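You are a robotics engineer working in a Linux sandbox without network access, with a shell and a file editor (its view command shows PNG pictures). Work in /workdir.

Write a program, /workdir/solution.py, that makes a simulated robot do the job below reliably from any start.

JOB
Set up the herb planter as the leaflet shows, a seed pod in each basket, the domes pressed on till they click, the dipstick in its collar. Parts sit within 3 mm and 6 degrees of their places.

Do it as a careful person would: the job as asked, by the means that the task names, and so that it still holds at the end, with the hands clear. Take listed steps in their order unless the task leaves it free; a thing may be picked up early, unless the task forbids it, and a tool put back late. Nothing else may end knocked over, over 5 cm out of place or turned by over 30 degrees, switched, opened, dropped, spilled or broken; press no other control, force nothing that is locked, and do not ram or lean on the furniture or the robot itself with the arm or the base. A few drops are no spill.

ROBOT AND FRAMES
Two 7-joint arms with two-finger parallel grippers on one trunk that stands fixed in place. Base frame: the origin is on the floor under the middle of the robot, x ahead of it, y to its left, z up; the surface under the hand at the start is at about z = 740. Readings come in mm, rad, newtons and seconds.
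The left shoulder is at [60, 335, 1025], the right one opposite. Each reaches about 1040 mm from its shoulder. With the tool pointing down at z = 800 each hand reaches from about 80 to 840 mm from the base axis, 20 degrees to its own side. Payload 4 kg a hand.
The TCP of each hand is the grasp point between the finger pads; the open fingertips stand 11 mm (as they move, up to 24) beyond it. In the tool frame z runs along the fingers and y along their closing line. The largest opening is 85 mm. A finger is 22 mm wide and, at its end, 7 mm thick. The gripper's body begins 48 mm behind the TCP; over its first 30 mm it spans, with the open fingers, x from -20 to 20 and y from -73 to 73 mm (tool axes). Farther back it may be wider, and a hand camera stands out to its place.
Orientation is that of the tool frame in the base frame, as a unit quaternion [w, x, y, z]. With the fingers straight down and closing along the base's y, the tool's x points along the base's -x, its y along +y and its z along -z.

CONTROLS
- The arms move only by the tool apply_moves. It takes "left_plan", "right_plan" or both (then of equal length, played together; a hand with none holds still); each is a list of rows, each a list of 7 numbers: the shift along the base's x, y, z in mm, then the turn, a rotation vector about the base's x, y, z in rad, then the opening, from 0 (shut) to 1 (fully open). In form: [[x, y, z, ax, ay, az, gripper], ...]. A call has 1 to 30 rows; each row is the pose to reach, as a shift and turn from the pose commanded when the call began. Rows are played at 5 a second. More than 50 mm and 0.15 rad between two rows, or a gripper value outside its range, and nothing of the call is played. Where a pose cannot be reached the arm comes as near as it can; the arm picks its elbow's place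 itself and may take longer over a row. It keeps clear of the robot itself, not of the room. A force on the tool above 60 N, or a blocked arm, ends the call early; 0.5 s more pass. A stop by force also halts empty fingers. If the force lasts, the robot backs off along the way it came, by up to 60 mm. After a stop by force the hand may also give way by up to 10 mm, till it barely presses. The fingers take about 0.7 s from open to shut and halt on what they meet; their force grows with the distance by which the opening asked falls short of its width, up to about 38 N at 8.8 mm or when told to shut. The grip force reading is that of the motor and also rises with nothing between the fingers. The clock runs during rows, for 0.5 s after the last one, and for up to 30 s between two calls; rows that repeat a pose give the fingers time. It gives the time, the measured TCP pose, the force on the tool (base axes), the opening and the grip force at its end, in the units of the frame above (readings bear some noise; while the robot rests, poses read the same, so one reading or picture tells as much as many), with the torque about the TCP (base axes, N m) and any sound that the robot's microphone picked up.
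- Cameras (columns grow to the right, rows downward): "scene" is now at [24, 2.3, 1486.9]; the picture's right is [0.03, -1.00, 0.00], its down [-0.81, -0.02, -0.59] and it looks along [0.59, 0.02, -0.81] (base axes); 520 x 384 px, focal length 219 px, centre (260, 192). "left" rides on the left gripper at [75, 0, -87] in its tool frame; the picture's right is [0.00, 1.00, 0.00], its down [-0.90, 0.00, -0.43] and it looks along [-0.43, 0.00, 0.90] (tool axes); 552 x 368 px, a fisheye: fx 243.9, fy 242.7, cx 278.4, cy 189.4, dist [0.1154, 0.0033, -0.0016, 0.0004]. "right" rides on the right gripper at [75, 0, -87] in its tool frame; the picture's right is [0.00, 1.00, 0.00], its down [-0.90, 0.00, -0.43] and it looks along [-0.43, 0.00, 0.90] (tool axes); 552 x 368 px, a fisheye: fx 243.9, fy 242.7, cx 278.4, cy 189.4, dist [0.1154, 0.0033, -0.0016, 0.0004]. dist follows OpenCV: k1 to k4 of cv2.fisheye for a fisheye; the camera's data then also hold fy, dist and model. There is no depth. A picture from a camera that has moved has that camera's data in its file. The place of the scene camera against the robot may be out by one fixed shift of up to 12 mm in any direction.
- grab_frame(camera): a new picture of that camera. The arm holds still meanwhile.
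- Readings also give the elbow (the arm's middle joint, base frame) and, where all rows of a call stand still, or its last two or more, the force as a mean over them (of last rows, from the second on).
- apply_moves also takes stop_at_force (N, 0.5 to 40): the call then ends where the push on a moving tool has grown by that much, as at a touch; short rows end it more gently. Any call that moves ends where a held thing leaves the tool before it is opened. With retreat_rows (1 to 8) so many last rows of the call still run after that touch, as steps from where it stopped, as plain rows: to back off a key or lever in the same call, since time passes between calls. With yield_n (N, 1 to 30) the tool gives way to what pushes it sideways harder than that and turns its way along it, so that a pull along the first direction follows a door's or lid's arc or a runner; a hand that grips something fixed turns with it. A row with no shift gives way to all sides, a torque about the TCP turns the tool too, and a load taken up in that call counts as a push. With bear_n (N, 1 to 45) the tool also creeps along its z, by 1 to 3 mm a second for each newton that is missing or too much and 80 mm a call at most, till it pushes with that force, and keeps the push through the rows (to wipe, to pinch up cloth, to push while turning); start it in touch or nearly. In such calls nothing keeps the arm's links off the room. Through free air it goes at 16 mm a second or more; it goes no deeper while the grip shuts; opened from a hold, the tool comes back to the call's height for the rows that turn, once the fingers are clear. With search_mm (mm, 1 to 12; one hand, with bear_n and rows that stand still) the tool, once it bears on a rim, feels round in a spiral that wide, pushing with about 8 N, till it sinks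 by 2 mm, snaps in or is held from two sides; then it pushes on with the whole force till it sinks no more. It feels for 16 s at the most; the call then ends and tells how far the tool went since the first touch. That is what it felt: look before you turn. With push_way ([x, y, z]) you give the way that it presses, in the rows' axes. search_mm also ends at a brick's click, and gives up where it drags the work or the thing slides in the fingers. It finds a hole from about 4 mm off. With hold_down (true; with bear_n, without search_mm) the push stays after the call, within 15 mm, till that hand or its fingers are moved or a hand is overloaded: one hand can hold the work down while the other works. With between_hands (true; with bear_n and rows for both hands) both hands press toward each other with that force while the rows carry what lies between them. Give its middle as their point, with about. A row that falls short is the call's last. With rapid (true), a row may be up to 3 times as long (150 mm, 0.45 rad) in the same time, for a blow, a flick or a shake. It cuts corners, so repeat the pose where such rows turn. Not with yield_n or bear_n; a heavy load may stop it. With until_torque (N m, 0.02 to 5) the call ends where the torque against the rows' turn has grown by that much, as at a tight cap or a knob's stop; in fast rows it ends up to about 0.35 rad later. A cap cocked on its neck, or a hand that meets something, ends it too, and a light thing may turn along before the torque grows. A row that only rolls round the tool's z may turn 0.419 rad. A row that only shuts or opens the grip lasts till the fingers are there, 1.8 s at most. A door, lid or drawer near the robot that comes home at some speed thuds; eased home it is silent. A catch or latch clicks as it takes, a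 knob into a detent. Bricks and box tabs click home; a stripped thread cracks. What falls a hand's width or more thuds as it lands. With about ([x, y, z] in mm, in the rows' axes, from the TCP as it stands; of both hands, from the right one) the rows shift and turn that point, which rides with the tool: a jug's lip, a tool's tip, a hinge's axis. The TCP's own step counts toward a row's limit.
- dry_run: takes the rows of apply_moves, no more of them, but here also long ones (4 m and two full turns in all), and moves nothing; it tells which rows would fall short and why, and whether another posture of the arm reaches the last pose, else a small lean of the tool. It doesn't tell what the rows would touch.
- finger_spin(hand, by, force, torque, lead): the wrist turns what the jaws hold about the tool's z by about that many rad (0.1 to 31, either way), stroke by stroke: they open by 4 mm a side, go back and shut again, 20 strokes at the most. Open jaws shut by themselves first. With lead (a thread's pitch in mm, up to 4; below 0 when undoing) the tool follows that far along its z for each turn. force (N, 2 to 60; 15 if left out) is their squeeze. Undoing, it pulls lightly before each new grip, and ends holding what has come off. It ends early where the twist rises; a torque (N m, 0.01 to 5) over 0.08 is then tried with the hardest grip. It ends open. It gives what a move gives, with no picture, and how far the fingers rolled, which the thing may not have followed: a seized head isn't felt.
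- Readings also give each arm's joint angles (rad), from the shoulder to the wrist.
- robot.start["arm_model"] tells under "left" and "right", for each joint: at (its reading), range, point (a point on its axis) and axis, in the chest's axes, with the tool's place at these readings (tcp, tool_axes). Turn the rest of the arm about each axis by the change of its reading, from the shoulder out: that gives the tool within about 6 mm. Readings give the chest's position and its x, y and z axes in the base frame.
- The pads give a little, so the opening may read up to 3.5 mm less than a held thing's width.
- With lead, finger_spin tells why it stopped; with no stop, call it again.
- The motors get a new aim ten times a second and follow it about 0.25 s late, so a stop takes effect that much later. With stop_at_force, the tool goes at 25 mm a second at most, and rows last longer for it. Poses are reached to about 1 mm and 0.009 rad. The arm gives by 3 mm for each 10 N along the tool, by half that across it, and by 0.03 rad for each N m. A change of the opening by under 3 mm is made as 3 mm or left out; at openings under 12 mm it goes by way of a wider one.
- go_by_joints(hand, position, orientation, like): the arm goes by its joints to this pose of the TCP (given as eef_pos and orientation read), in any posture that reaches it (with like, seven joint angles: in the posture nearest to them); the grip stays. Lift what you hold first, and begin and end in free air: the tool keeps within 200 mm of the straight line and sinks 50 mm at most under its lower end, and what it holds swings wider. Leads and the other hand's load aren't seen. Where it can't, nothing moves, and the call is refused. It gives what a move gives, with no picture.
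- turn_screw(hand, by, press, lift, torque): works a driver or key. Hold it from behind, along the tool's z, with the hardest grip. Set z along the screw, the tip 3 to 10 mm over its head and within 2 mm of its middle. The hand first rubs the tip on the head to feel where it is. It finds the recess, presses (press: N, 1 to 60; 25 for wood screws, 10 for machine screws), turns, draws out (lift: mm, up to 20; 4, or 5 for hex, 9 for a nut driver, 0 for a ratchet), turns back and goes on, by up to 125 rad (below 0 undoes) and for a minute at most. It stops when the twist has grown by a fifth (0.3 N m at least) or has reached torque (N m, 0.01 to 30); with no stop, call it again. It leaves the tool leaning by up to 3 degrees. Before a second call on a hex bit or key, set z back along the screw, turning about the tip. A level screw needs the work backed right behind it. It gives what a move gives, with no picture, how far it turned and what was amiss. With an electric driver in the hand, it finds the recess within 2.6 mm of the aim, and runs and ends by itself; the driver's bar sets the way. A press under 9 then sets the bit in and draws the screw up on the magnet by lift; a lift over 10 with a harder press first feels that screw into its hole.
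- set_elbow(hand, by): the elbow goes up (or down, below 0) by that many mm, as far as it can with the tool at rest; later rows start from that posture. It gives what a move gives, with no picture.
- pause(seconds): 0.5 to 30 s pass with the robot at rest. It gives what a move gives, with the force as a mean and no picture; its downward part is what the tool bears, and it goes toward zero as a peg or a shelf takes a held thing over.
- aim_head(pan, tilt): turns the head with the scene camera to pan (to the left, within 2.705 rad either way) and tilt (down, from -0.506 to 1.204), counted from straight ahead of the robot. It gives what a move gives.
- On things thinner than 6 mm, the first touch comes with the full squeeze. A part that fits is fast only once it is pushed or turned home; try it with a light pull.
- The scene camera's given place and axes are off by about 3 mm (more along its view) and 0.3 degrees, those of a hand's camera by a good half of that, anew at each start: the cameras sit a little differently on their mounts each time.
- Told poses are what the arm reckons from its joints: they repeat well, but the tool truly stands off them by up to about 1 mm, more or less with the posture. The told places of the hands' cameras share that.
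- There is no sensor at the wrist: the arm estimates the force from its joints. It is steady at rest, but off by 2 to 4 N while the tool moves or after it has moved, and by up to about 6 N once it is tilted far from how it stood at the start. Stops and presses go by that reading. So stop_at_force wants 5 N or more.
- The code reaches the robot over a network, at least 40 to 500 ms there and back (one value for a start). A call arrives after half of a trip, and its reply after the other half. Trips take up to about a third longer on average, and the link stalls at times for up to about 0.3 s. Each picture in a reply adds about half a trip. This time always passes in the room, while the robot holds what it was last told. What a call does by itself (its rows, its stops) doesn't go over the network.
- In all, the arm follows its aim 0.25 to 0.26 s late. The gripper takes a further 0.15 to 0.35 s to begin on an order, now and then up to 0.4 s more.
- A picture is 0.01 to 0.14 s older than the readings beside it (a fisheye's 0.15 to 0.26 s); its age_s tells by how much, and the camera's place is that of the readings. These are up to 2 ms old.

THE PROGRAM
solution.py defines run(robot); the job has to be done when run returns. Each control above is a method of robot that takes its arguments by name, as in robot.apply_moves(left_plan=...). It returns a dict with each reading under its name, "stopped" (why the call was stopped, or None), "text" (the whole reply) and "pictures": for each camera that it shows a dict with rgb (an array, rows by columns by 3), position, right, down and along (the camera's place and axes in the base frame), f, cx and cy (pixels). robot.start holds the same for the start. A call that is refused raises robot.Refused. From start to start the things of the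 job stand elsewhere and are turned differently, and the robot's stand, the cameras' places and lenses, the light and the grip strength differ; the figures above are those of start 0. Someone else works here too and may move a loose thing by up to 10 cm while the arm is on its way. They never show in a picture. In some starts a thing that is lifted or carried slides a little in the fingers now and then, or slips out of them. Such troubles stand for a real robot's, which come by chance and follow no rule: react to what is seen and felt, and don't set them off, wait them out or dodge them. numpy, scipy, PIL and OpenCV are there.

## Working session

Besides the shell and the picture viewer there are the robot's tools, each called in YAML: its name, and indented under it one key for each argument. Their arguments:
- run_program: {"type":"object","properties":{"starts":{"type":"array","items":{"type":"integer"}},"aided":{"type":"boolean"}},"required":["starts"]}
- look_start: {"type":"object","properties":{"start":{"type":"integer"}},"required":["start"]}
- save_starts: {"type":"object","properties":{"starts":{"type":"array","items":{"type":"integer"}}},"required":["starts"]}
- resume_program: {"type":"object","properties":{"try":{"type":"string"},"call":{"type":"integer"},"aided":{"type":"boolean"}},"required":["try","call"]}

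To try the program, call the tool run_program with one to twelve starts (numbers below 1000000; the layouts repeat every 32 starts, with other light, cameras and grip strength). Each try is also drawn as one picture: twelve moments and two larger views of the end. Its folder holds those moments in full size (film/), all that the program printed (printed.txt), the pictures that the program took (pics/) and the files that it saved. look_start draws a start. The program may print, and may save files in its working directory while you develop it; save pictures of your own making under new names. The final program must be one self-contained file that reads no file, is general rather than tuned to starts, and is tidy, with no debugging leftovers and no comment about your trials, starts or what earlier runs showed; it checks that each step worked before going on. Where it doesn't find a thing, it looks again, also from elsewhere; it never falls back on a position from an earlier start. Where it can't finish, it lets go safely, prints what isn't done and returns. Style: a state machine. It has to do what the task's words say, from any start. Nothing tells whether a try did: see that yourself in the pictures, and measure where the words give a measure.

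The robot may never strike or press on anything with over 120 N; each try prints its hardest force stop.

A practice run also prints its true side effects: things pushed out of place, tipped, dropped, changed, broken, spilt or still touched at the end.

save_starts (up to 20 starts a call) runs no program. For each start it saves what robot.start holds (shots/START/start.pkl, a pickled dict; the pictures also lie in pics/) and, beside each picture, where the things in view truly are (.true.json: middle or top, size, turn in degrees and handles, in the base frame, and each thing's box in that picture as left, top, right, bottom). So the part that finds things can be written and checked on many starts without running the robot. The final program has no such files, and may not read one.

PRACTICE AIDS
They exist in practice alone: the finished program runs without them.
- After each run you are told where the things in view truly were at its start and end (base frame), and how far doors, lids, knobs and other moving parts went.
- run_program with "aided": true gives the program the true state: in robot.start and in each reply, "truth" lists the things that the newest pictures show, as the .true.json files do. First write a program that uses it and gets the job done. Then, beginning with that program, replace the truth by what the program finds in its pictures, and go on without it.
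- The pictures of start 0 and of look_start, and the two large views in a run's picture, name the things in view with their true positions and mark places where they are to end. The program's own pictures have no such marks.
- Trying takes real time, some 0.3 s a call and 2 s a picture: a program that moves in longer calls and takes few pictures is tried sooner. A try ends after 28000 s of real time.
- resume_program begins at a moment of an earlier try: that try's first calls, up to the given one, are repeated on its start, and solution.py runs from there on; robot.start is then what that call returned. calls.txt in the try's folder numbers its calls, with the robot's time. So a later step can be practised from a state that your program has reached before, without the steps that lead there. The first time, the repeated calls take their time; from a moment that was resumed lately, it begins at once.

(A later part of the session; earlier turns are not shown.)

```bash
cd /workdir && cat src/p5_job.py
```

```text
# ---------------------------------------------------------------- the job

SURVEYS = (((420, 380, 350), (690, 380, 350), (690, 110, 350), (420, 110, 350)),
           ((350, 520, 400), (600, 520, 400), (740, 250, 400), (550, 0, 400), (350, 200, 400)))
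LOOKOUTS = list(itertools.product((380, 600, 800), (-520, -260, 0, 260, 520)))
ROUND_ABOUT = np.array([(-20, 80), (-20, -80), (-100, 0)])
NUDGES = 1.2 * np.array([(0, 0), (0, 0), (1, 0), (-1, 0), (0, 1), (0, -1), (2, 0), (-2, 0)])
PRESS_FORCES = (28, 38, 45, 53)
PATIENCE = 70  # states that may pass without progress


class Job:
    """The state machine. Each state is a method that does its step, checks it and returns the next state."""

    def __init__(self, robot):
        self.robot, self.sounds = robot, []
        self.arms = {hand: Arm(robot, hand, self.sounds) for hand in HANDS}
        self.arm = self.arms['left']
        self.scene = Scene()
        self.errand = None
        self.hold = None  # the held part, in the tool frame
        self.placing = None  # the way it is to go into its seat
        self.lost = None  # a part to be searched for, where it was last
        self.failed = []  # grasps that led to a setback

    def run(self):
        state, best, idle = self.prepare, 0, 0
        while state:
            progress = len(self.scene.seated) + len(self.scene.pressed)
            best, idle = max(best, progress), 0 if progress > best else idle + 1
            if idle == PATIENCE:
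                state = self.give_up
            try:
                state = state()
            except (Trouble, self.robot.Refused) as trouble:
                print(f'Setback: {trouble}')
                state = self.after_setback(state, trouble)
        self.report()

    def after_setback(self, state, trouble):
        if state == self.finish:
            return None
        if state == self.give_up:
            return self.finish
        if state == self.prepare:
            return self.prepare
        if isinstance(trouble, Dropped):
            self.lost = self.load
            return self.search
        self.failed += [self.errand.grasp] if self.errand else []
        return self.back_off

    def report(self):
        scene = self.scene
        undone = [f'{len(scene.missing(kind))} x {kind} not seated' for kind in STEPS if scene.missing(kind)]
        unclicked = [slot for slot in SLOTS if ('dome', slot) in scene.seated and not scene.pressed.get(slot)]
        undone += [f'{len(unclicked)} x dome not clicked'] if unclicked else []
        print('Not done: ' + ', '.join(undone) if undone else 'The planter is set up.')

    # ---- the part in hand

    @property
    def kind(self):
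        return self.errand.thing.kind

    @property
    def handling(self):
        return self.errand.grasp.handling

    @property
    def grasp(self):
        """The errand's grasp, with the part as it now sits in the fingers."""
        return replace(self.errand.grasp, hold=self.hold)

    @property
    def load(self):
        return Thing(self.kind, self.arm.pose @ self.hold)

    def see_load(self, view):
        """Measures how the part sits in the fingers."""
        shape, pose = SHAPES[self.kind], view.tool @ self.hold
        pivot = pose.at([0, 0, self.handling.grip])
        basis = freedom(2.5, 1.5, 4 if self.kind == 'deck' else 0, 0 if self.kind == 'dome' else 3)
        found = fit(shape, pose, [view], basis, pivot)
        if found.support < 0.55 and self.kind != 'dome':
            swung = (pose.turned(np.radians(swing) * view.tool.R[:, 1], pivot) for swing in range(-120, 121, 10))
            found = max((fit(shape, guess, [view], basis, pivot) for guess in swung),
                        key=lambda result: result.support * min(result.points, found.points))
        if found.support > 0.4:
            self.hold = view.tool.inverse() @ found.pose

    def swung(self):
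        """Tells whether the part has turned in the fingers too far for the planned way into its seat."""
        return (self.placing.tool @ self.hold).lean > 10

    def seating_pose(self, rise):
        """The tool pose that holds the part straight and this high over its seat."""
        R = self.placing.tool.R
        R = straighten(R @ self.hold.axis) @ R
        if self.kind == 'deck':
            R = turn('z', wrap(self.scene.planter.yaw - bearing(R @ self.hold.R[:, 0]), 180)) @ R
        return Pose(self.scene.seat(self.kind, self.errand.slot).p + rise * UP - R @ self.hold.p, R)

    # ---- moving about and looking

    def bulk(self):
        """Points on the hand and on what it holds, in the tool frame."""
        points = hand_points(self.arm.opening)
        return np.vstack([points, load_points(self.kind, self.hold)]) if self.arm.holding else points

    def drawn_in(self, tool, bulk):
        """The tool pose, drawn toward the robot till the hand can turn clear of the clutter."""
        points = tool.at(bulk)
        sweep = np.linalg.norm((points - tool.p)[points[:, 2] < CLUTTER_TOP, :2], axis=1).max(initial=0)
        while self.scene.clutter.gap(tool.p) < min(sweep, 160) and tool.p[0] > 650:
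            tool = tool.shifted([-20, 0, 0])
        return tool

    def rise(self, over=TABLE):
        """Goes straight up till the hand and its load are clear of all parts, and gives that level."""
        level = max(Obstacles(self.scene).top, over) + 20
        height = level - self.arm.aim.at(self.bulk())[:, 2].min()
        if height > 2:
            self.arm.lift(height)
        return level

    def travel(self, goal, opening=None):
        """Rises clear and goes to a pose over the goal."""
        arm, level = self.arm, self.rise()
        arm.opening = arm.opening if opening is None else opening
        bulk, start = self.bulk(), arm.aim
        end = max(goal, raised(goal, bulk, level), key=lambda pose: pose.p[2])
        if gap(start.p, end.p) > 70 or np.linalg.norm(rotation_between(start.R, end.R)) > 0.3:
            leave, arrive = self.drawn_in(start, bulk), self.drawn_in(end, bulk)
            dip = max(level - pose.at(bulk)[:, 2].min() for pose in arm.path(leave, arrive, 50))
            for via in (pose.shifted((dip if dip > 6 else 0) * UP) for pose in (leave, arrive)):
                if min(np.linalg.norm(via.p - pose.p) for pose in (start, end)) > 1:
                    arm.move(via)
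        arm.move(end)

    def park(self):
        if np.linalg.norm(self.arm.aim.p - self.arm.rest.p) > 5:
            self.travel(self.arm.rest)
        if self.arm.wound_up():
            self.arm.unfold()

    def use(self, hand):
        if self.arm.hand != hand:
            self.park()
            self.arm = self.arms[hand]

    def first_in_reach(self, options):
        return next((placing for placing in options[:12] if self.arm.reaches([placing.tool.shifted(70 * UP), placing.tool])), None)

    def look(self):
        """A view from where the hand is. A held part is measured in it and then left out."""
        view = self.arm.look()
        if not self.arm.holding:
            return view
        self.see_load(view)
        return view.without([Thing(self.kind, view.tool @ self.hold)])

    def look_from(self, places, height):
        """Takes views with the camera over these places, as far as they are in reach."""
        views, hands = [], [self.arm.hand] if self.arm.holding else HANDS
        bulk = self.bulk() if self.arm.holding else hand_points(FULL_OPENING)
        for x, y in places:
            options = []
            for hand, swing, slant in itertools.product(hands, (-60, -30, 0, 30, 60), (25, 35, 45)):
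                R = tool_turn(bearing([x, y] - SHOULDER[hand][:2]) + swing, slant)
                tool = self.drawn_in(Pose([x, y, TABLE + height] - R @ self.arms[hand].mount.p, R), bulk)
                options.append((strain(hand, tool) + slant / 5 + 3 * (hand != self.arm.hand), hand, tool))
            cost, hand, tool = min(options, key=operator.itemgetter(0))
            if cost < np.inf:
                self.use(hand)
                if self.arm.reaches([tool]):
                    self.travel(tool, None if self.arm.holding else FULL_OPENING)
                    views.append(self.look())
        return views

    # ---- states

    def prepare(self):
        """Unfolds the arms, calibrates their cameras and takes stock of the table."""
        views, R = [], tool_turn(0, 25)
        for arm in self.arms.values():
            arm.unfold()
        for survey in SURVEYS:
            for hand, arm in self.arms.items():
                shots = []
                for x, y, height in survey:
                    arm.move(Pose([x, y * SIDE[hand], TABLE + height] - R @ arm.mount.p, R))
                    shots.append(arm.snapshot())
                arm.calibrate([picture for picture, _ in shots])
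                views += [arm.view(*shot) for shot in shots]
                arm.move(arm.rest)
            if self.scene.take_stock(views):
                return self.choose
        print('The tank or the deck is not to be seen.')
        return self.finish

    def choose(self):
        """Picks the next part in the leaflet's order, with the hand, the grasp and the seat for it."""
        scene, kind = self.scene, self.scene.due()
        if scene.unpressed():
            return self.press
        if kind is None:
            return self.finish
        things = [thing for thing in scene.loose if thing.kind == kind]
        if not things:
            self.lost = Thing(kind, scene.planter)
            return self.search
        level = [thing for thing in things if thing.on_table or kind != 'dome']
        in_the_way = [other for other in scene.loose if other.kind not in (kind, 'deck', 'dipstick')
                      and any(gap(other.middle, thing.middle) < 90 for thing in things)]
        for planner, parts in ((errands, level), (detours, things), (detours, in_the_way)):
            for errand in sorted(planner(scene, parts), key=self.effort)[:25]:
                self.use(errand.grasp.hand)
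                over = [pose.shifted(70 * UP) for pose in (errand.grasp.tool, errand.release)]
                if self.arm.reaches([over[0], errand.grasp.tool, over[0], over[1], errand.release]):
                    self.errand = errand
                    return self.approach
        print(f'No {kind} can be taken where it is.')
        return self.give_up

    def effort(self, errand):
        """An errand's cost, raised for a change of hands and for grasps like those that went wrong."""
        tool = errand.grasp.tool
        alike = sum(gap(tool.p, other.tool.p) < 30 and np.trace(tool.R.T @ other.tool.R) > 2.8 for other in self.failed)
        return errand.cost + 1.5 * (errand.grasp.hand != self.arm.hand) + 5 * alike

    def approach(self):
        """Goes over the part and looks whether it and its neighbours are still where they were."""
        thing = self.errand.thing
        before = thing.pose
        self.travel(self.errand.grasp.tool, self.handling.wide)
        view = self.look()
        self.scene.note_parts([view], thing.middle, 150)
        if self.scene.track(thing, view, 6) is None:
            return self.look_again
        return self.choose if gap(before.p, thing.pose.p) > 10 else self.take

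    def look_again(self):
        """Looks from higher up for a part that is no longer at its place."""
        thing, scene = self.errand.thing, self.scene
        for shift in ([0, 0], [-90, 90], [-90, -90]) if thing.standing else ():
            views = self.look_from([thing.middle[:2] + shift], 300)
            if views and thing.kind == 'deck' and (found := find_box('deck', views)):
                thing.pose = found.pose
                return self.choose
            if thing in scene.note_parts(views, thing.middle, 200):
                return self.choose
        scene.loose.remove(thing)
        self.lost = thing
        return self.search

    def take(self):
        """Comes down round the part, looking on the way, and grips it."""
        arm, scene, thing, handling = self.arm, self.scene, self.errand.thing, self.handling
        first, grasp = thing.pose, self.errand.grasp
        for _ in range(4):
            arm.move(raised(thing.pose @ grasp.hold.inverse(), self.bulk(), thing.points[:, 2].max() + 10), step=25)
            moved = scene.track(thing, self.look(), 5)
            if moved is None:
                return self.look_again
            if gap(first.p, thing.pose.p) > 8:
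                return self.choose
            if moved < 2:
                break
        tool = thing.pose @ grasp.hold.inverse()
        arm.trim(Pose([*tool.p[:2], arm.pose.p[2]], tool.R))
        if arm.lower(tool.p[2]) > 3:
            raise Trouble(f'the fingers met something on the way to the {thing.kind}')
        view = self.look()
        moved = scene.track(thing, view, 2)
        if moved is None or moved > 3.5:
            raise Trouble(f'the {thing.kind} is not between the fingers')
        arm.grip(handling.shut)
        if not max(handling.width - 3.5, handling.shut + 0.8) < arm.width < handling.width + 3.5:
            arm.grip(handling.wide)
            raise Trouble(f'the grip on the {thing.kind} failed')
        gripped = view.tool.local(thing.pose.at([0, 0, handling.grip])) * [1, 0, 1]  # the pads centre and square it
        self.hold = Pose(gripped - grasp.hold.axis * handling.grip, grasp.hold.R)
        scene.loose.remove(thing)
        arm.holding = True
        return self.put_down if self.errand.slot is None else self.carry

    def carry(self):
        """Carries the part to just before its seat, where the camera shows both, and measures them."""
        scene, slot = self.scene, self.errand.slot
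        self.rise()
        self.placing = self.first_in_reach(seatings(scene, self.kind, self.grasp, slot, Obstacles(scene)))
        if not self.placing:
            return self.put_down
        for back in (110, 160) if self.kind == 'deck' else (55, 110):
            tool = self.seating_pose(0)
            self.travel(tool.shifted(turn('z', heading_of(tool)) @ [-back, 0, 0]))
            view = self.look()
            if self.swung():
                return self.carry
            planter = scene.see_planter(view) or scene.see_planter(view, 20)
            if planter:
                if self.kind == 'dome':
                    scene.see_basket(view, planter, slot)
                return self.insert
        return self.find_planter

    def find_planter(self):
        """Looks from higher up for a planter that is no longer at its place."""
        scene = self.scene
        for shift in ([-60, 0], [-120, 100], [-120, -100]):
            views = self.look_from([scene.planter.p[:2] + shift], 380)
            found = views and (find_box('tank', views) if scene.missing('deck') else find_box('deck', views, [DECK_ON_TANK]))
            if found:
                scene.set_planter(found.pose)
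                return self.carry
        print('The planter is not to be seen.')
        return self.give_up

    def insert(self):
        """Lines the part up over its seat by eye and lowers it. Where it catches, it tries again close by."""
        arm, handling = self.arm, self.handling
        self.travel(self.seating_pose(0))
        for dx, dy in NUDGES:
            nudge = turn('z', heading_of(arm.aim)) @ [dx, dy, 0]
            arm.move(self.seating_pose(handling.entry + 6).shifted(nudge), step=15)
            for _ in range(3):
                self.look()
                if self.swung():
                    return self.carry
                tool = self.seating_pose(handling.entry + 4).shifted(nudge)
                foot = load_points(self.kind, self.hold)[:8]
                error = np.linalg.norm((tool.at(foot) - arm.pose.at(foot))[:, :2], axis=1).max()
                if error > handling.play:
                    arm.trim(tool)
                if error < 1 + handling.play:
                    break
            self.sounds.clear()
            short = arm.lower(self.seating_pose(self.placing.rise).p[2])
            if short < 4.5:
                return self.release
        settles = self.kind in ('deck', 'dome') and short < 12  # these find their seat once they are free
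        return self.release if settles else self.put_down

    def let_go(self):
        self.lost = self.load
        self.arm.grip(self.handling.loose)
        self.rise(over=self.lost.points[:, 2].max())

    def release(self):
        """Lets go and looks whether the part sits."""
        self.let_go()
        view = self.look()
        if self.kind != 'deck':
            self.scene.see_planter(view, 3)
        return self.choose if self.scene.see_seated(self.kind, self.errand.slot, [view]) else self.search

    def press(self):
        """Feels whether a dome sits square, and presses it on with the shut fingers till it clicks."""
        scene, slot = self.scene, self.scene.unpressed()[0]
        seat, options = scene.seat('dome', slot), []
        for hand, heading, slant in itertools.product(HANDS, HEADINGS, (0, 10, 20, 30)):
            R = tool_turn(heading, slant)
            tool = Pose(seat.at([0, 0, DOME_HEIGHT]) - R @ [-9 * (slant > 0), 0, fingertip(0)], R)
            swing = np.linalg.norm(rotation_between(self.arm.aim.R, R)) if hand == self.arm.hand else 8
            options.append((strain(hand, tool) + strain(hand, tool.shifted(30 * UP)) + slant / 4 + swing, hand, tool))
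        _, hand, tool = min(options, key=operator.itemgetter(0))
        self.use(hand)
        arm, top = self.arm, tool.p[2]
        self.travel(tool, 0.0)
        arm.grip(0.0)
        arm.trim(tool.shifted(16 * UP))
        high = arm.lower(top - 7) - 7
        for force in PRESS_FORCES:
            if self.clicked() or not -4 < high < (12 if force == PRESS_FORCES[0] else HANDLING['dome'].proud):
                break
            arm.press(force)
            high = arm.pose.p[2] - top
        clicked = self.clicked()
        arm.lift(45)
        self.sounds.clear()
        if clicked or -4 < high < HANDLING['dome'].proud:
            scene.pressed[slot] = clicked
            return self.choose
        del scene.seated['dome', slot]
        self.lost = Thing('dome', seat.shifted(high * UP))
        if high < 0:
            return self.search
        scene.loose.append(self.lost)
        return self.choose

    def clicked(self):
        return any('snap' in sound for sound in self.sounds)

    def put_down(self):
        """Sets the part down on free table, as upright as the hand can, to take it anew."""
        arm, obstacles = self.arm, Obstacles(self.scene)
        self.rise()
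        self.look()
        place = free_place(arm.hand, obstacles)
        self.placing = self.first_in_reach(layings(self.errand.thing, self.grasp, obstacles, place))
        tool = self.placing.tool if self.placing else raised(Pose([*place, TABLE], arm.aim.R), self.bulk(), TABLE + 2)
        self.travel(tool)
        arm.lower(tool.p[2] - 1)
        self.let_go()
        return self.search

    def search(self):
        """Looks for a lost part, first where it was last, then all over the table."""
        scene, kind, last = self.scene, self.lost.kind, self.lost.middle[:2]
        for height in (310, 380):
            tried = []
            for lookout in sorted([last - [30, 0], scene.planter.p[:2], *LOOKOUTS], key=lambda place: gap(place, last)):
                for place in (place for view in self.look_from([lookout], height) for place in scene.suspects(kind, view)):
                    if all(gap(place, other) > 25 for other in tried):
                        tried.append(place)
                        views = self.look_from(place[:2] + ROUND_ABOUT, height - 50)
                        if views and scene.recover(kind, place, views):
                            return self.choose
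        print(f'A {kind} is not to be found.')
        return self.give_up

    def back_off(self):
        """Rises clear after a setback."""
        self.rise()
        if not self.arm.holding:
            return self.choose
        return self.put_down if self.errand.slot is None else self.carry

    def give_up(self):
        """Lets go safely."""
        if self.arm.holding:
            self.put_down()
        return self.finish

    def finish(self):
        """Takes the hands clear."""
        if self.scene.clutter:
            self.park()


def run(robot):
    Job(robot).run()
```

```bash
cd /workdir && cat src/p1_shapes.py src/p3_zscene.py
```

```text
"""Sets up the herb planter: deck, baskets, seed pods, dipstick and domes, in the leaflet's order.

Things are found by fitting their outlines to the pictures of the hand cameras. A state machine
fetches one part after the other, aims it by eye, seats it and looks whether it sits.
Lengths are in mm and angles in degrees, unless a name says otherwise.
"""
import copy
import functools
import itertools
import operator
from dataclasses import dataclass, replace

import cv2
import numpy as np
from scipy.ndimage import gaussian_filter
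from scipy.spatial.transform import Rotation

TABLE = 740.0
WORK_X, WORK_Y = (280.0, 1030.0), (-670.0, 670.0)
UP = np.array([0.0, 0.0, 1.0])
HANDS = ('left', 'right')
SIDE = {'left': 1, 'right': -1}


# ---------------------------------------------------------------- geometry

def turn(axis, degrees):
    return Rotation.from_euler(axis, degrees, degrees=True).as_matrix()


def wrap(degrees, period=360.0):
    return (degrees + period / 2) % period - period / 2


def bearing(vector):
    return float(np.degrees(np.arctan2(vector[1], vector[0])))


def gap(a, b):
    """The distance of two points, seen from above."""
    return float(np.hypot(a[0] - b[0], a[1] - b[1]))


class Pose:
    """A place p and an orientation R. A thing's frame lies in the middle of its foot, z up."""

    def __init__(self, p=(0, 0, 0), R=None):
        self.p = np.array(p, float)
        self.R = np.eye(3) if R is None else R

    def __matmul__(self, other):
        return Pose(self.at(other.p), self.R @ other.R)

    def at(self, points):
        return np.asarray(points, float) @ self.R.T + self.p

    def local(self, points):
        return (np.asarray(points, float) - self.p) @ self.R

    def inverse(self):
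        return Pose(-self.p @ self.R, self.R.T)

    def shifted(self, shift):
        return Pose(self.p + shift, self.R)

    def turned(self, rotation_vector, pivot):
        R = Rotation.from_rotvec(rotation_vector).as_matrix()
        return Pose(pivot + R @ (self.p - pivot), R @ self.R)

    @property
    def axis(self):
        return self.R[:, 2]

    @property
    def yaw(self):
        return bearing(self.R[:, 0])

    @property
    def lean(self):
        return float(np.degrees(np.arccos(np.clip(self.R[2, 2], -1, 1))))


# ---------------------------------------------------------------- shapes

@dataclass
class Piece:
    """A convex piece of a thing, and the tone by which it stands out in a picture."""
    tone: str
    points: np.ndarray
    hole: bool = False


def lathe(*profile, centre=0.0, steps=32):
    """The points of a round body, from its (radius, height) pairs."""
    a = np.linspace(0, 2 * np.pi, steps, endpoint=False)
    return np.vstack([np.c_[centre + r * np.cos(a), r * np.sin(a), np.full(steps, z)] for r, z in profile])


def slab(length, width, bottom, top, corner=0.1):
    """The points of a box with rounded corners."""
    arcs = lathe((corner, bottom), (corner, top), steps=12) @ turn('z', 15).T
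    return arcs + np.sign(arcs) * [length / 2 - corner, width / 2 - corner, 0]


SLOTS = (-113.5, -50.0, 50.0, 113.5)
DECK_ON_TANK = 61.0
DOME_HEIGHT = 37.0
PLATE = Piece('green', slab(299.4, 95.5, 11, 15.5))
HOLES = [Piece('green', lathe((19.5, 10), (19.5, 16), centre=u), hole=True) for u in SLOTS]
FLANGE = [Piece('dark', lathe((23.9, 43.6), (23.9, 45.6))), Piece('dark', lathe((18.5, 46), (18.5, 55)))]
CAP = Piece('red', lathe((10.85, 76.5), (10.85, 90)))
SHAPES = {
    'tank': [Piece('white', slab(301.5, 97, 0, 69.3, corner=4))],
    'deck': [PLATE] + HOLES,
    'basket': [Piece('dark', lathe((13.4, 0), (17.7, 44)))] + FLANGE,
    'pod': [Piece('peat', lathe((11.2, 0), (14.2, 61)))],
    'dipstick': [CAP, Piece('white', lathe((4, 0), (4, 75)))],
    'dome': [Piece('rim', lathe((22.3, 0), (22.6, 23), (20, 30), (16, 34.5), (10, DOME_HEIGHT)))],
}
SEATED_SHAPES = {**SHAPES, 'basket': FLANGE, 'dipstick': [CAP], 'pod': [Piece('peat', lathe((14.5, 54), (15, 61)))]}
BODIES = {kind: [piece.points for piece in shape if not piece.hole] for kind, shape in SHAPES.items()}
BODIES['deck'].append(lathe((13, 16), (13, 36)))
BODIES['holder'] = [lathe((28, 0), (28, 8)), lathe((13, 8), (13, 50))]


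def fingertip(opening):
    """How far the fingertips stand beyond the TCP."""
    link = 57.15
    return 24 - link + np.sqrt(link ** 2 - (opening / 2 - 5) ** 2)


def gripper_blocks(opening):
    """Convex blocks that hold the fingers and the palm, in the tool frame."""
    h, e = opening / 2, fingertip(opening)
    finger = ((11, [(h, e), (h + 7, e), (h + 14, e - 22), (h + 16, e - 38), (h, e - 38)]),
              (19.5, [(h + 2, e - 48), (h + 17, e - 48), (25, -85), (6, -85)]),
              (14, [(h + 1, e - 38), (h + 30, e - 45), (h + 35, e - 55), (68, -85), (15, -85)]))
    blocks = [[(sx * x, sy * y, z) for sx in (-1, 1) for y, z in section] for x, section in finger for sy in (-1, 1)]
    blocks.append([(sx * x, sy * 32, z) for sx in (-1, 1) for sy in (-1, 1) for x, z in ((16, -48), (34, -66))])
    return [np.array(block, float) for block in blocks]


def finger_pads(opening):
    h, e = opening / 2, fingertip(opening)
    section = ((h, e), (h + 7.5, e), (h + 7.5, e - 37), (h, e - 37))
    return [Piece('clear', np.array([(x, sy * y, z) for x in (-10, 10) for y, z in section])) for sy in (-1, 1)]


# ---------------------------------------------------------------- what is known of the table

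@dataclass(frozen=True)
class Handling:
    """How a kind of part is held and seated. Heights count from the part's foot."""
    grip: float  # height at which it is gripped
    depth: float  # how far behind the fingertips
    width: float  # its width there
    wide: float  # opening to take it
    shut: float  # opening asked to hold it
    slant: float  # slant of the tool that shows it best
    seat: float  # height of its foot when seated, over the deck's foot
    entry: float  # height over the seat at which it enters the planter
    release: float  # height over the seat at which it is let go
    play: float  # how well it has to be aimed
    proud: float  # height over the seat up to which it counts as seated

    @property
    def loose(self):
        """The opening that lets it go."""
        return self.width + 11


HANDLING = {
    'deck': Handling(30, 7, 26, 46, 15, 30, 0, 9, -1.5, 0.5, 3),
    'basket': Handling(44.5, 7, 47, 66, 43, 10, -28, 44, 8, 1.2, 4.5),
    'pod': Handling(53, 10, 28, 48, 25, 10, -24, 51, 12, 1.2, 11),
    'dipstick': Handling(84, 8, 22, 44, 16, 10, -39, 75, 3, 0.4, 6),
    'dome': Handling(18, 8, 44, 62, 40, 30, 18, 22, -0.5, 0.4, 3),
}
STEPS = {'deck': (0.0,), 'basket': SLOTS, 'pod': SLOTS, 'dipstick': (0.0,), 'dome': SLOTS}


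class Scene:
    """Where the planter and the parts are, and which parts are seated. Its methods keep that up to date from views."""

    def __init__(self):
        self.planter = Pose()  # the deck's frame once it lies on the tank
        self.clutter = self.holder = None
        self.loose = []
        self.seated = {}  # (kind, slot): offset from its place, in the planter's frame
        self.pressed = {}  # slot: whether its dome clicked

    @property
    def tank(self):
        return Thing('tank', self.planter.shifted(-DECK_ON_TANK * UP))

    def set_planter(self, pose):
        yaw = self.planter.yaw + wrap(pose.yaw - self.planter.yaw, 180)
        self.planter = Pose([*pose.p[:2], TABLE + DECK_ON_TANK], turn('z', yaw))

    def seat(self, kind, slot):
        """The pose of a part in its place."""
        offset = self.seated.get(('basket', slot), (0, 0)) if kind in ('pod', 'dome') else (0, 0)
        return self.planter @ Pose([slot + offset[0], offset[1], HANDLING[kind].seat])

    def missing(self, kind):
        return [slot for slot in STEPS[kind] if (kind, slot) not in self.seated]

    def due(self):
        """The kind of part that the leaflet asks for next."""
        return next((kind for kind in STEPS if self.missing(kind)), None)

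    def unpressed(self):
        return [slot for slot in SLOTS if ('dome', slot) in self.seated and slot not in self.pressed]

    def built(self):
        return [self.tank] + [Thing(kind, self.seat(kind, slot)) for kind, slot in self.seated]

    def things(self):
        return self.built() + self.loose + [self.holder] * (self.holder is not None)

    def open_table(self, place):
        boxes = [self.tank] + [thing for thing in self.loose if thing.kind == 'deck']
        return self.clutter.gap(place) > 6 and all(footprint_gap(box.pose, place) > 4 for box in boxes)

    def take_stock(self, views):
        """Finds everything on the table, and tells whether the tank and the deck were seen."""
        tank, deck = find_box('tank', views), find_box('deck', views)
        if not tank or not deck:
            return False
        self.clutter, self.loose = Clutter(views, [tank, deck]), [deck]
        self.set_planter(tank.pose)
        self.note_parts(views, tank.pose.p, np.inf)
        return True

    def note_parts(self, views, centre, radius):
        """Brings the standing parts round a place up to date, and gives those that were seen."""
        unseen = [thing for thing in self.loose if thing.standing and thing.kind != 'deck']
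        views = [view.without(self.built() + [thing for thing in self.loose if thing not in unseen]) for view in views]
        kinds = [kind for kind in FALLEN if self.missing(kind)]
        noted, new = [], []
        for thing in find_parts(views, lambda place: gap(place, centre) < radius and self.open_table(place), kinds):
            twins = [other for other in unseen if gap(other.middle, thing.middle) < 22]
            if not twins:
                new.append(thing)
            elif twins[0].kind == thing.kind:
                twins[0].pose = thing.pose
                unseen.remove(twins[0])
                noted.append(twins[0])
        for thing in new:
            gone = [other for other in unseen if other.kind == thing.kind and gap(other.middle, centre) < radius]
            if sum(other.kind == thing.kind for other in self.loose) < len(self.missing(thing.kind)):
                self.loose.append(thing)
                noted.append(thing)
            elif gone and thing.score > 0.5:
                moved = min(gone, key=lambda other: gap(other.middle, thing.middle))
                moved.pose = thing.pose
                unseen.remove(moved)
                noted.append(moved)
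        for thing in noted:
            if thing.kind == 'dipstick':
                self.holder = Thing('holder', Pose([*thing.pose.p[:2], TABLE]))
        return noted

    @staticmethod
    def track(thing, view, slide):
        """Fits a loose part close to where it was, and gives how far it has moved; None if it isn't there."""
        found = try_pose(thing, [view], slide, turning=slide / 2 if thing.kind == 'deck' else slide)
        if found.score < FOUND:
            return None
        moved = np.linalg.norm(found.points - thing.points, axis=1).max()
        thing.pose = found.pose
        return moved

    def see_planter(self, view, slide=5.0):
        """Fits the deck on the tank, or the bare tank, and gives its frame as this view shows it."""
        if self.missing('deck'):
            found = fit(SHAPES['tank'], self.tank.pose, [view], freedom(slide, 1.5, slide / 3))
            found.pose = found.pose.shifted(DECK_ON_TANK * UP)
        else:
            shape = [PLATE] + [hole for hole, slot in zip(HOLES, SLOTS) if slot in self.missing('basket')]
            found = fit(shape, self.planter, [view], freedom(slide, 1.0, slide / 3))
        if found.support < 0.5 or found.points < 40:
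            return None
        self.set_planter(found.pose)
        return found.pose

    def see_basket(self, view, planter, slot):
        """Measures where a basket stands within the play of its hole."""
        found = fit(FLANGE, planter @ Pose([slot, 0, HANDLING['basket'].seat]), [view], freedom(1.5))
        if found.support > 0.5:
            self.seated['basket', slot] = planter.local(found.pose.p)[:2] - [slot, 0]

    def see_seated(self, kind, slot, views):
        """Tells whether the views show a part in this seat, and notes it if so."""
        seat = self.seat(kind, slot)
        if kind == 'dome':  # it pales the black basket under it
            flange = self.seat('basket', slot).at(FLANGE[0].points)
            dark = np.concatenate([view.share['dark'][view.region([flange]) & (view.free > 0)] for view in views])
            sits = dark.size > 200 and dark.mean() < 0.55
        else:
            basis = freedom(3, 5, 1, 2) if kind == 'deck' else freedom(2.5, 4)
            found = fit(SEATED_SHAPES[kind], seat, views, basis)
            sits = (found.support > 0.55 and gap(found.pose.p, seat.p) < 6 and found.pose.lean < 1.3
                    and abs(found.pose.p[2] - seat.p[2]) < HANDLING[kind].proud)
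        if sits:
            self.seated[kind, slot] = np.zeros(2)
        return sits

    def apart_from_others(self, kind, view):
        """The view without the known things that look like this kind of part."""
        alike = [thing for thing in self.built()[1:] if SHAPES[thing.kind][0].tone == SHAPES[kind][0].tone]
        return view.without(alike + self.loose)

    def suspects(self, kind, view):
        """The places at which a view shows what may be a lost part, the likeliest first."""
        if kind == 'deck':
            deck = find_box('deck', [view], (0, 30, DECK_ON_TANK), askew=True)
            return [deck.middle] if deck else []
        table = view.without(self.built() + self.loose)
        places = [thing.middle for thing in find_parts([table], self.open_table, [kind], fallen=True)]
        if footprint_gap(self.planter, view.camera.p) < 100:
            for height in (TABLE + DECK_ON_TANK + 35, TABLE + 20) if kind != 'dome' else ():
                found = spots([self.apart_from_others(kind, view)], SHAPES[kind][0].tone, height)
                places += [place for place in found if footprint_gap(self.planter, place) < 30]
            places += sorted((self.seat(kind, slot).p for slot in self.missing(kind)), key=lambda place: gap(place, view.camera.p))
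        return places

    def recover(self, kind, place, views):
        """Makes out a lost part near a place in views from several sides, and tells whether it was found."""
        if any(self.see_seated(kind, slot, views) for slot in self.missing(kind) if gap(self.seat(kind, slot).p, place) < 30):
            return True
        if kind == 'deck':
            found = [find_box('deck', views, (0, 30, DECK_ON_TANK), askew=True)]
        else:
            table = [view.without(self.built() + self.loose) for view in views]
            found = find_parts(table, lambda spot: gap(spot, place) < 45 and self.open_table(spot), [kind], fallen=True)
            if kind != 'dome' and all(thing.score < 0.6 for thing in found):
                found.append(find_caught(kind, place, [self.apart_from_others(kind, view) for view in views]))
        found = [thing for thing in found if thing and thing.score > FOUND]
        if found:
            self.loose.append(max(found, key=lambda thing: thing.score + 0.1 * thing.on_table))
        return bool(found)
```

```bash
cd /workdir && cat src/p4_plan.py src/p3_arm.py
```

```text
# ---------------------------------------------------------------- planning grasps

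HEADINGS = np.arange(-180, 180, 15)
BY_COST = operator.attrgetter('cost')
LEAST_ROOM = 1.5
CLUTTER_TOP = TABLE + 270
CLUTTER_SLACK = 25.0  # the clutter's map also holds the ground that it hides
LENGTH = {'basket': 55, 'pod': 64, 'dome': 37}
LAYING_LEANS = {'basket': (0, 76.6), 'pod': (0, 87.2), 'dipstick': (84.8,), 'dome': (0, 30, 55, 90)}


@functools.lru_cache
def hand_points(opening):
    """Points on the fingers, the gripper's body, the camera and the wrist, in the tool frame."""
    camera = np.array(list(itertools.product((45, 100), (-28, 28), (-125, -74))), float)
    blocks = [(block[:, None] + block).reshape(-1, 3) / 2 for block in gripper_blocks(opening) + [camera]]
    body = lathe((40, -80), (42, -110), (45, -150), (48, -200), (50, -255), (50, -310), steps=12)
    return np.unique(np.vstack(blocks + [body]), axis=0)


def strain(hand, tool):
    """How awkward a tool pose is for the arm; infinite if it is out of reach."""
    upper, fore = 420.0, 314.0
    wrist = tool.at([0, 0, -310]) - SHOULDER[hand]
    span, roll = np.linalg.norm(wrist), wrist_roll(hand, tool)
    if not 290 < span < 722 or abs(roll) > 140:
        return np.inf
    out = wrist / span
    over = UP - out * out[2]
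    foot = (upper ** 2 + span ** 2 - fore ** 2) / (2 * span)
    elbow = out * foot + over / np.linalg.norm(over) * np.sqrt(upper ** 2 - foot ** 2)
    bend = np.degrees(np.arccos(np.clip((wrist - elbow) @ tool.axis / fore, -1, 1)))
    return (max(0, 25 - bend) / 5 + max(0, bend - 100) / 3 + max(0, span - 675) / 8 + max(0, 340 - span) / 15
            + abs(roll + 30 * SIDE[hand]) / 60)


def squint(R):
    """The cost of a flat view from the hand's camera, which also brings the camera close to the table."""
    dip = np.degrees(np.arcsin(-R[2] @ [-0.43, 0, 0.9]))
    return max(0, 50 - dip) / 3 if dip > 29 else np.inf


class Obstacles:
    """Things as upright prisms with rounded outlines, for measuring the room that a hand has."""

    def __init__(self, scene, but=None):
        self.clutter, rows = scene.clutter, []
        for thing in (thing for thing in scene.things() if thing is not but):
            box = thing.kind in ('tank', 'deck')
            yaw = thing.pose.yaw if box else bearing(thing.pose.axis)
            for number, body in enumerate(BODIES[thing.kind]):
                points = thing.pose.at(body) @ turn('z', yaw)
                low, high = points.min(axis=0), points.max(axis=0)
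                half = (high - low)[:2] / 2
                radius = 0 if box and number == 0 else half.min()
                rows.append([*(turn('z', yaw) @ (low + high) / 2)[:2], np.radians(yaw), *(half - radius), radius, high[2]])
        self.prisms = np.array(rows)
        self.top = self.prisms[:, -1].max()

    def room(self, points):
        """The least distance of the points from the clutter, from the table and from each thing near them."""
        low = points[points[:, 2] < self.top + 15]
        rooms = [self.clutter.gap(points[points[:, 2] < CLUTTER_TOP]).min(initial=200), points[:, 2].min() - TABLE]
        if len(low):
            near = np.linalg.norm(self.prisms[:, :2] - low[:, :2].mean(axis=0), axis=1) < 300
            x, y, yaw, a, b, radius, top = self.prisms[near].T[..., None]
            dx, dy, dz = low[:, 0] - x, low[:, 1] - y, low[:, 2] - top
            u, v = np.abs(dx * np.cos(yaw) + dy * np.sin(yaw)) - a, np.abs(dy * np.cos(yaw) - dx * np.sin(yaw)) - b
            out = np.hypot(np.maximum(u, 0), np.maximum(v, 0)) + np.minimum(np.maximum(u, v), 0) - radius
            rooms += list(np.where(dz > 0, np.hypot(np.maximum(out, 0), dz), np.maximum(out, dz)).min(axis=1))
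        return np.array(rooms)

    def cost(self, points):
        rooms = self.room(points)
        if rooms[0] < -CLUTTER_SLACK or rooms[1:].min() < LEAST_ROOM:
            return np.inf
        return float(np.sum(np.maximum(13 - np.delete(rooms, 1), 0) ** 2) / 12)


def straighten(axis):
    """The least turn that takes an axis to the vertical."""
    return Rotation.align_vectors([UP], [axis])[0].as_matrix()


def load_points(kind, hold):
    return hold.at(np.vstack(BODIES[kind])[::4])


def raised(tool, points, level):
    """The tool pose, shifted so that the lowest of these points of its frame is at this level."""
    return tool.shifted((level - tool.at(points)[:, 2].min()) * UP)


@dataclass
class Grasp:
    cost: float
    hand: str
    tool: Pose
    hold: Pose  # the part in the tool frame
    handling: Handling
    slant: float  # angle between the fingers and the part's axis


def ways_to_grip(thing, endwise):
    """Handlings of a part, each with an orientation of the tool and its slant."""
    handling, axis = HANDLING[thing.kind], thing.pose.axis
    frame = straighten(axis).T
    if thing.kind == 'deck':
        ways = itertools.product((thing.pose.yaw - 90, thing.pose.yaw + 90), (30, 20, 40))
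    elif thing.upright:
        ways = itertools.product(HEADINGS, (0, 10, 20, 30, 40))
    else:
        ways = itertools.product(bearing(axis) + HEADINGS, range(-180, 180, 10))
    for heading, slant in ways:
        yield handling, frame @ tool_turn(heading, slant), slant
    if endwise and thing.kind in LENGTH and 60 < thing.pose.lean < 120:
        length = LENGTH[thing.kind]
        handling = replace(handling, grip=length / 2, width=length, wide=length + 16, shut=length - 4)
        frame = Rotation.align_vectors([axis], [[axis[0], axis[1], 0]])[0].as_matrix()
        for side, slant in itertools.product((-90, 90), range(-40, 51, 10)):
            yield handling, frame @ tool_turn(bearing(axis) + side, slant), slant


def grasps(thing, obstacles, endwise=False):
    """All ways to take a part where it is, the best first."""
    found = []
    for usual, R, slant in ways_to_grip(thing, endwise):
        if R[2, 2] > -0.45 or abs(R[2, 1]) > 0.5 or squint(R) == np.inf:
            continue
        tool = Pose(thing.pose.at([0, 0, usual.grip]) - R[:, 2] * (fingertip(usual.width) - usual.depth), R)
        tool = tool.shifted(np.clip(TABLE + 2.5 - tool.at(hand_points(usual.width))[:, 2].min(), 0, 5) * UP)
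        hold = tool.inverse() @ thing.pose
        load = load_points(thing.kind, hold)
        if np.any((load[:, 2] < -40) & (np.abs(load[:, 0]) < 36)):
            continue
        high = raised(tool, np.vstack([load, hand_points(usual.wide)]), obstacles.top + 20)
        strains = {hand: strain(hand, tool) + strain(hand, high) for hand in HANDS}
        for handling, extra in ((usual, 0), (replace(usual, wide=usual.width + 8), 8)) if min(strains.values()) < np.inf else ():
            cost = (obstacles.cost(tool.at(np.vstack([hand_points(handling.wide), hand_points(handling.width)]))) + extra
                    + abs(slant - handling.slant) / (3 if handling.slant == 30 else 10) + 10 * abs(R[2, 1]) + squint(R))
            found += [Grasp(cost + strains[hand], hand, tool, hold, handling, slant) for hand in HANDS]
            if cost < 8:
                break
    return sorted((grasp for grasp in found if grasp.cost < np.inf), key=BY_COST)


@dataclass
class Placing:
    cost: float
    tool: Pose
    rise: float  # how high over its goal the part is let go


def placings(kind, grasp, goal, obstacles, rises):
    """All ways to bring a held part to a goal, the best first."""
    found, points = [], hand_points(grasp.handling.loose)
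    bulk = np.vstack([load_points(kind, grasp.hold), points])
    for spin in (0, 180) if kind == 'deck' else HEADINGS:
        tool = goal @ Pose(R=turn('z', spin)) @ grasp.hold.inverse()
        cost = strain(grasp.hand, tool) + strain(grasp.hand, raised(tool, bulk, obstacles.top + 20)) + squint(tool.R)
        if cost < np.inf and tool.axis[2] < -0.15 and abs(tool.R[2, 1]) < 0.3:
            found.append(min((Placing(cost + obstacles.cost(tool.at(points) + rise * UP) + 1.4 * (rise - rises[0]),
                                      tool.shifted(rise * UP), rise) for rise in rises), key=BY_COST))
    return sorted((placing for placing in found if placing.cost < np.inf), key=BY_COST)


def seatings(scene, kind, grasp, slot, obstacles):
    """All ways to bring a held part into a seat, the best first."""
    least = HANDLING[kind].release
    rises = [least + extra for extra in ((0,) if least < 0 else (0, 4, 8))]
    return placings(kind, grasp, scene.seat(kind, slot), obstacles, rises)


def free_place(hand, obstacles):
    """The most open place of the table in easy reach of a hand."""
    def cost(place):
        room = np.delete(obstacles.room(np.array([[*place, TABLE]])), 1).min()
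        return max(0, 130 - room) + gap(place, (560, 280 * SIDE[hand])) / 8
    return min(itertools.product(range(400, 721, 32), SIDE[hand] * np.arange(0, 480, 32)), key=cost)


def layings(thing, grasp, obstacles, place):
    """All ways to set a held part down at a place, so that it is easy to take again; the best first."""
    if thing.kind == 'deck':
        return placings('deck', grasp, thing.pose, obstacles, [0])
    found, toward = [], bearing(SHOULDER[grasp.hand][:2] - place)
    for lean in LAYING_LEANS[thing.kind]:
        for swing in (0, -30, 30, -60, 60) if lean else (0,):
            for placing in placings(thing.kind, grasp, resting(thing.kind, place, lean, toward + swing), obstacles, (0, 3, 6)):
                placing.cost += lean / 5 + abs(swing) / 30
                found.append(placing)
    return sorted(found, key=BY_COST)


@dataclass
class Errand:
    """One part's way from where it is to its seat or, with no slot, to a better pose on the table."""
    cost: float
    thing: Thing
    grasp: Grasp
    slot: float
    release: Pose


def errands(scene, things):
    """The ways to seat one of these parts straight from where it is."""
    found = []
    for thing in things:
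        obstacles, options = Obstacles(scene, but=thing), {}
        for grasp in grasps(thing, obstacles):
            for slot in scene.missing(thing.kind) if -30 <= grasp.slant <= 70 else ():
                key = grasp.hand, grasp.slant, slot
                if key not in options:
                    options[key] = seatings(scene, thing.kind, grasp, slot, obstacles)[:2]
                found += [Errand(grasp.cost + placing.cost + gap(grasp.tool.p, placing.tool.p) / 100, thing, grasp, slot, placing.tool)
                          for placing in options[key]]
    return found


def detours(scene, things):
    """The ways to move one of these parts to a better pose on the table."""
    found = []
    for thing in things:
        obstacles, options = Obstacles(scene, but=thing), {}
        places = {hand: free_place(hand, obstacles) for hand in HANDS}
        for grasp in grasps(thing, obstacles, endwise=True):
            key = grasp.hand, grasp.slant, grasp.handling.width
            if key not in options:
                options[key] = layings(thing, grasp, obstacles, places[grasp.hand])[:2]
            found += [Errand(grasp.cost + placing.cost, thing, grasp, None, placing.tool) for placing in options[key]]
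    return found


# ---------------------------------------------------------------- the arms

SHOULDER = {hand: np.array([60.0, 335.0 * side, 1025.0]) for hand, side in SIDE.items()}
REST_JOINTS = [0.0, 0.4, 0.0, 1.6, 0.0, 1.0, 0.0]
FULL_OPENING = 85.0
TOUCH = 7.0  # N
MOST_BEARING = 45.0  # N
ARM_GIVE = 0.3  # mm for each N


class Trouble(Exception):
    """A step did not go as meant."""


class Dropped(Trouble):
    """The held part has left the fingers."""


def tool_turn(heading, slant):
    """Fingers down and slanted toward the heading, with the camera on the far side."""
    return turn('z', heading) @ turn('y', -slant) @ np.diag([1.0, -1.0, -1.0])


def heading_of(pose):
    return bearing(pose.R[:, 1]) + 90


def wrist_roll(hand, pose):
    """The tool's heading, counted from the direction in which the arm is stretched."""
    return wrap(heading_of(pose) - bearing(pose.p - SHOULDER[hand]))


def rotation_between(start, end):
    return Rotation.from_matrix(end @ start.T).as_rotvec()


class Arm:
    """One arm, with its gripper and its camera. aim is the pose last commanded."""

    def __init__(self, robot, hand, sounds):
        self.robot, self.hand, self.sounds = robot, hand, sounds
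        self.reading = robot.start
        self.aim = self.pose
        self.opening = FULL_OPENING
        self.holding = False
        picture = robot.start['pictures'][hand]
        self.mount = self.pose.inverse() @ Pose(picture['position'], self.camera_turn(picture))
        self.rest = Pose([480, 480 * SIDE[hand], 1000], tool_turn(-30 * SIDE[hand], 10))

    @property
    def pose(self):
        w, x, y, z = self.reading[f'{self.hand}_orientation']
        return Pose(self.reading[f'{self.hand}_eef_pos'], Rotation.from_quat([x, y, z, w]).as_matrix())

    @property
    def width(self):
        return self.reading[f'{self.hand}_gripper_width']

    @staticmethod
    def camera_turn(picture):
        return Rotation.from_matrix(np.array([picture['right'], picture['down'], picture['along']]).T).as_matrix()

    def call(self, control, **arguments):
        """Uses a control, and tells whether it was stopped."""
        self.reading = getattr(self.robot, control)(**arguments)
        self.sounds.append(str(self.reading.get('heard', '')))
        stopped = self.reading['stopped']
        if stopped:
            self.aim = self.pose
        if self.holding and (self.width < self.opening + 0.6 or 'left the tool' in (stopped or '')):
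            self.holding = False
            raise Dropped('the part slipped out of the fingers')
        return bool(stopped)

    def path(self, start, goal, step, angle=0.13):
        """Poses from start to goal. The heading turns the way that doesn't wind up the wrist."""
        first, last = (bearing(pose.p - SHOULDER[self.hand]) + wrist_roll(self.hand, pose) for pose in (start, goal))
        level = turn('z', -first) @ start.R
        nod = rotation_between(level, turn('z', -last) @ goal.R)
        sweep = np.hypot(np.radians(last - first), np.linalg.norm(nod))
        count = int(max(np.linalg.norm(goal.p - start.p) / step, sweep / angle)) + 1
        return [Pose(start.p + t * (goal.p - start.p),
                     turn('z', first + t * (last - first)) @ Rotation.from_rotvec(t * nod).as_matrix() @ level)
                for t in np.arange(1, count + 1) / count]

    def plan(self, poses):
        rows = [[*(pose.p - self.aim.p), *rotation_between(self.aim.R, pose.R), self.opening / FULL_OPENING] for pose in poses]
        return {f'{self.hand}_plan': np.array(rows).tolist()}

    def play(self, poses, **options):
        plan = self.plan(poses)
        self.aim = poses[-1]
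        return self.call('apply_moves', **plan, **options)

    def reaches(self, route):
        poses = [pose for start, goal in zip([self.aim] + route, route) for pose in self.path(start, goal, 200, 0.7)]
        try:
            return 'fall short' not in self.robot.dry_run(**self.plan(poses))['text']
        except self.robot.Refused:
            return False

    def move(self, goal, step=40):
        """Goes to a pose through free air."""
        for _ in range(3):
            poses = self.path(self.aim, goal, step)
            for first in range(0, len(poses), 20):
                if self.play(poses[first:first + 20]):
                    raise Trouble(self.reading['stopped'])
            if np.linalg.norm(self.pose.p - goal.p) < 3 and np.linalg.norm(rotation_between(self.pose.R, goal.R)) < 0.03:
                return
            self.aim = self.pose
        raise Trouble(f'the {self.hand} arm does not reach its goal')

    def trim(self, goal):
        """Goes to a pose close by, allowing for what the arm now stands off its aim."""
        self.move(Pose(self.aim.p + goal.p - self.pose.p, goal.R @ self.pose.R.T @ self.aim.R), step=15)

    def lower(self, height):
        """Goes straight down to this height of the TCP or to a touch, and gives the height still missing."""
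        start = self.aim
        if self.play(self.path(start, start.shifted((height - self.pose.p[2]) * UP), 8), stop_at_force=TOUCH):
            self.aim = start.shifted((self.pose.p[2] - start.p[2]) * UP)
        return self.pose.p[2] - height

    def lift(self, height):
        self.move(self.aim.shifted(height * UP), step=25)

    def grip(self, opening):
        self.holding, self.opening = False, opening
        self.play([self.aim] * 3)

    def press(self, force):
        """Pushes down on what the tool touches. What bear_n doesn't give comes from the arm's own spring."""
        if force <= MOST_BEARING:
            self.play([self.aim] * 7, bear_n=force, push_way=[0, 0, -1])
        else:
            start = self.pose
            self.lift(45)
            self.lower(start.p[2] - 3)
            self.play([start.shifted(-ARM_GIVE * force * share * UP) for share in (0.3, 0.5, 0.7, 0.8, 0.9, 1, 1, 1)])
        self.aim = self.pose

    def unfold(self):
        """Takes up the rest pose in the posture from which the whole table is in reach."""
        x, y, z, w = Rotation.from_matrix(self.rest.R).as_quat()
        self.call('go_by_joints', hand=self.hand, position=self.rest.p.tolist(), orientation=[w, x, y, z], like=REST_JOINTS)
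        self.aim = self.pose

    def wound_up(self):
        return np.abs(np.subtract(self.reading[f'{self.hand}_joint angles'], REST_JOINTS)).max() > 1.5

    def snapshot(self):
        """A picture taken at rest, with the tool's pose."""
        self.call('pause', seconds=0.5)
        picture = self.robot.grab_frame(camera=self.hand)['pictures'][self.hand]
        return picture, Pose(self.pose.p, self.camera_turn(picture) @ self.mount.R.T)

    def view(self, picture, tool):
        view = View(picture, tool @ self.mount, [tool.at(block) for block in gripper_blocks(self.width)])
        view.tool = tool
        return view

    def look(self):
        return self.view(*self.snapshot())

    def calibrate(self, pictures):
        """Measures by the fingertips in its pictures where the camera truly sits on the hand."""
        views = [View(picture, self.mount, gripper_blocks(self.width)[2:]) for picture in pictures]
        found = fit(finger_pads(self.width), Pose(), views, freedom(2.5, 3.5))
        if found.support > 0.3:
            self.mount = self.mount.shifted(-found.pose.p)
```

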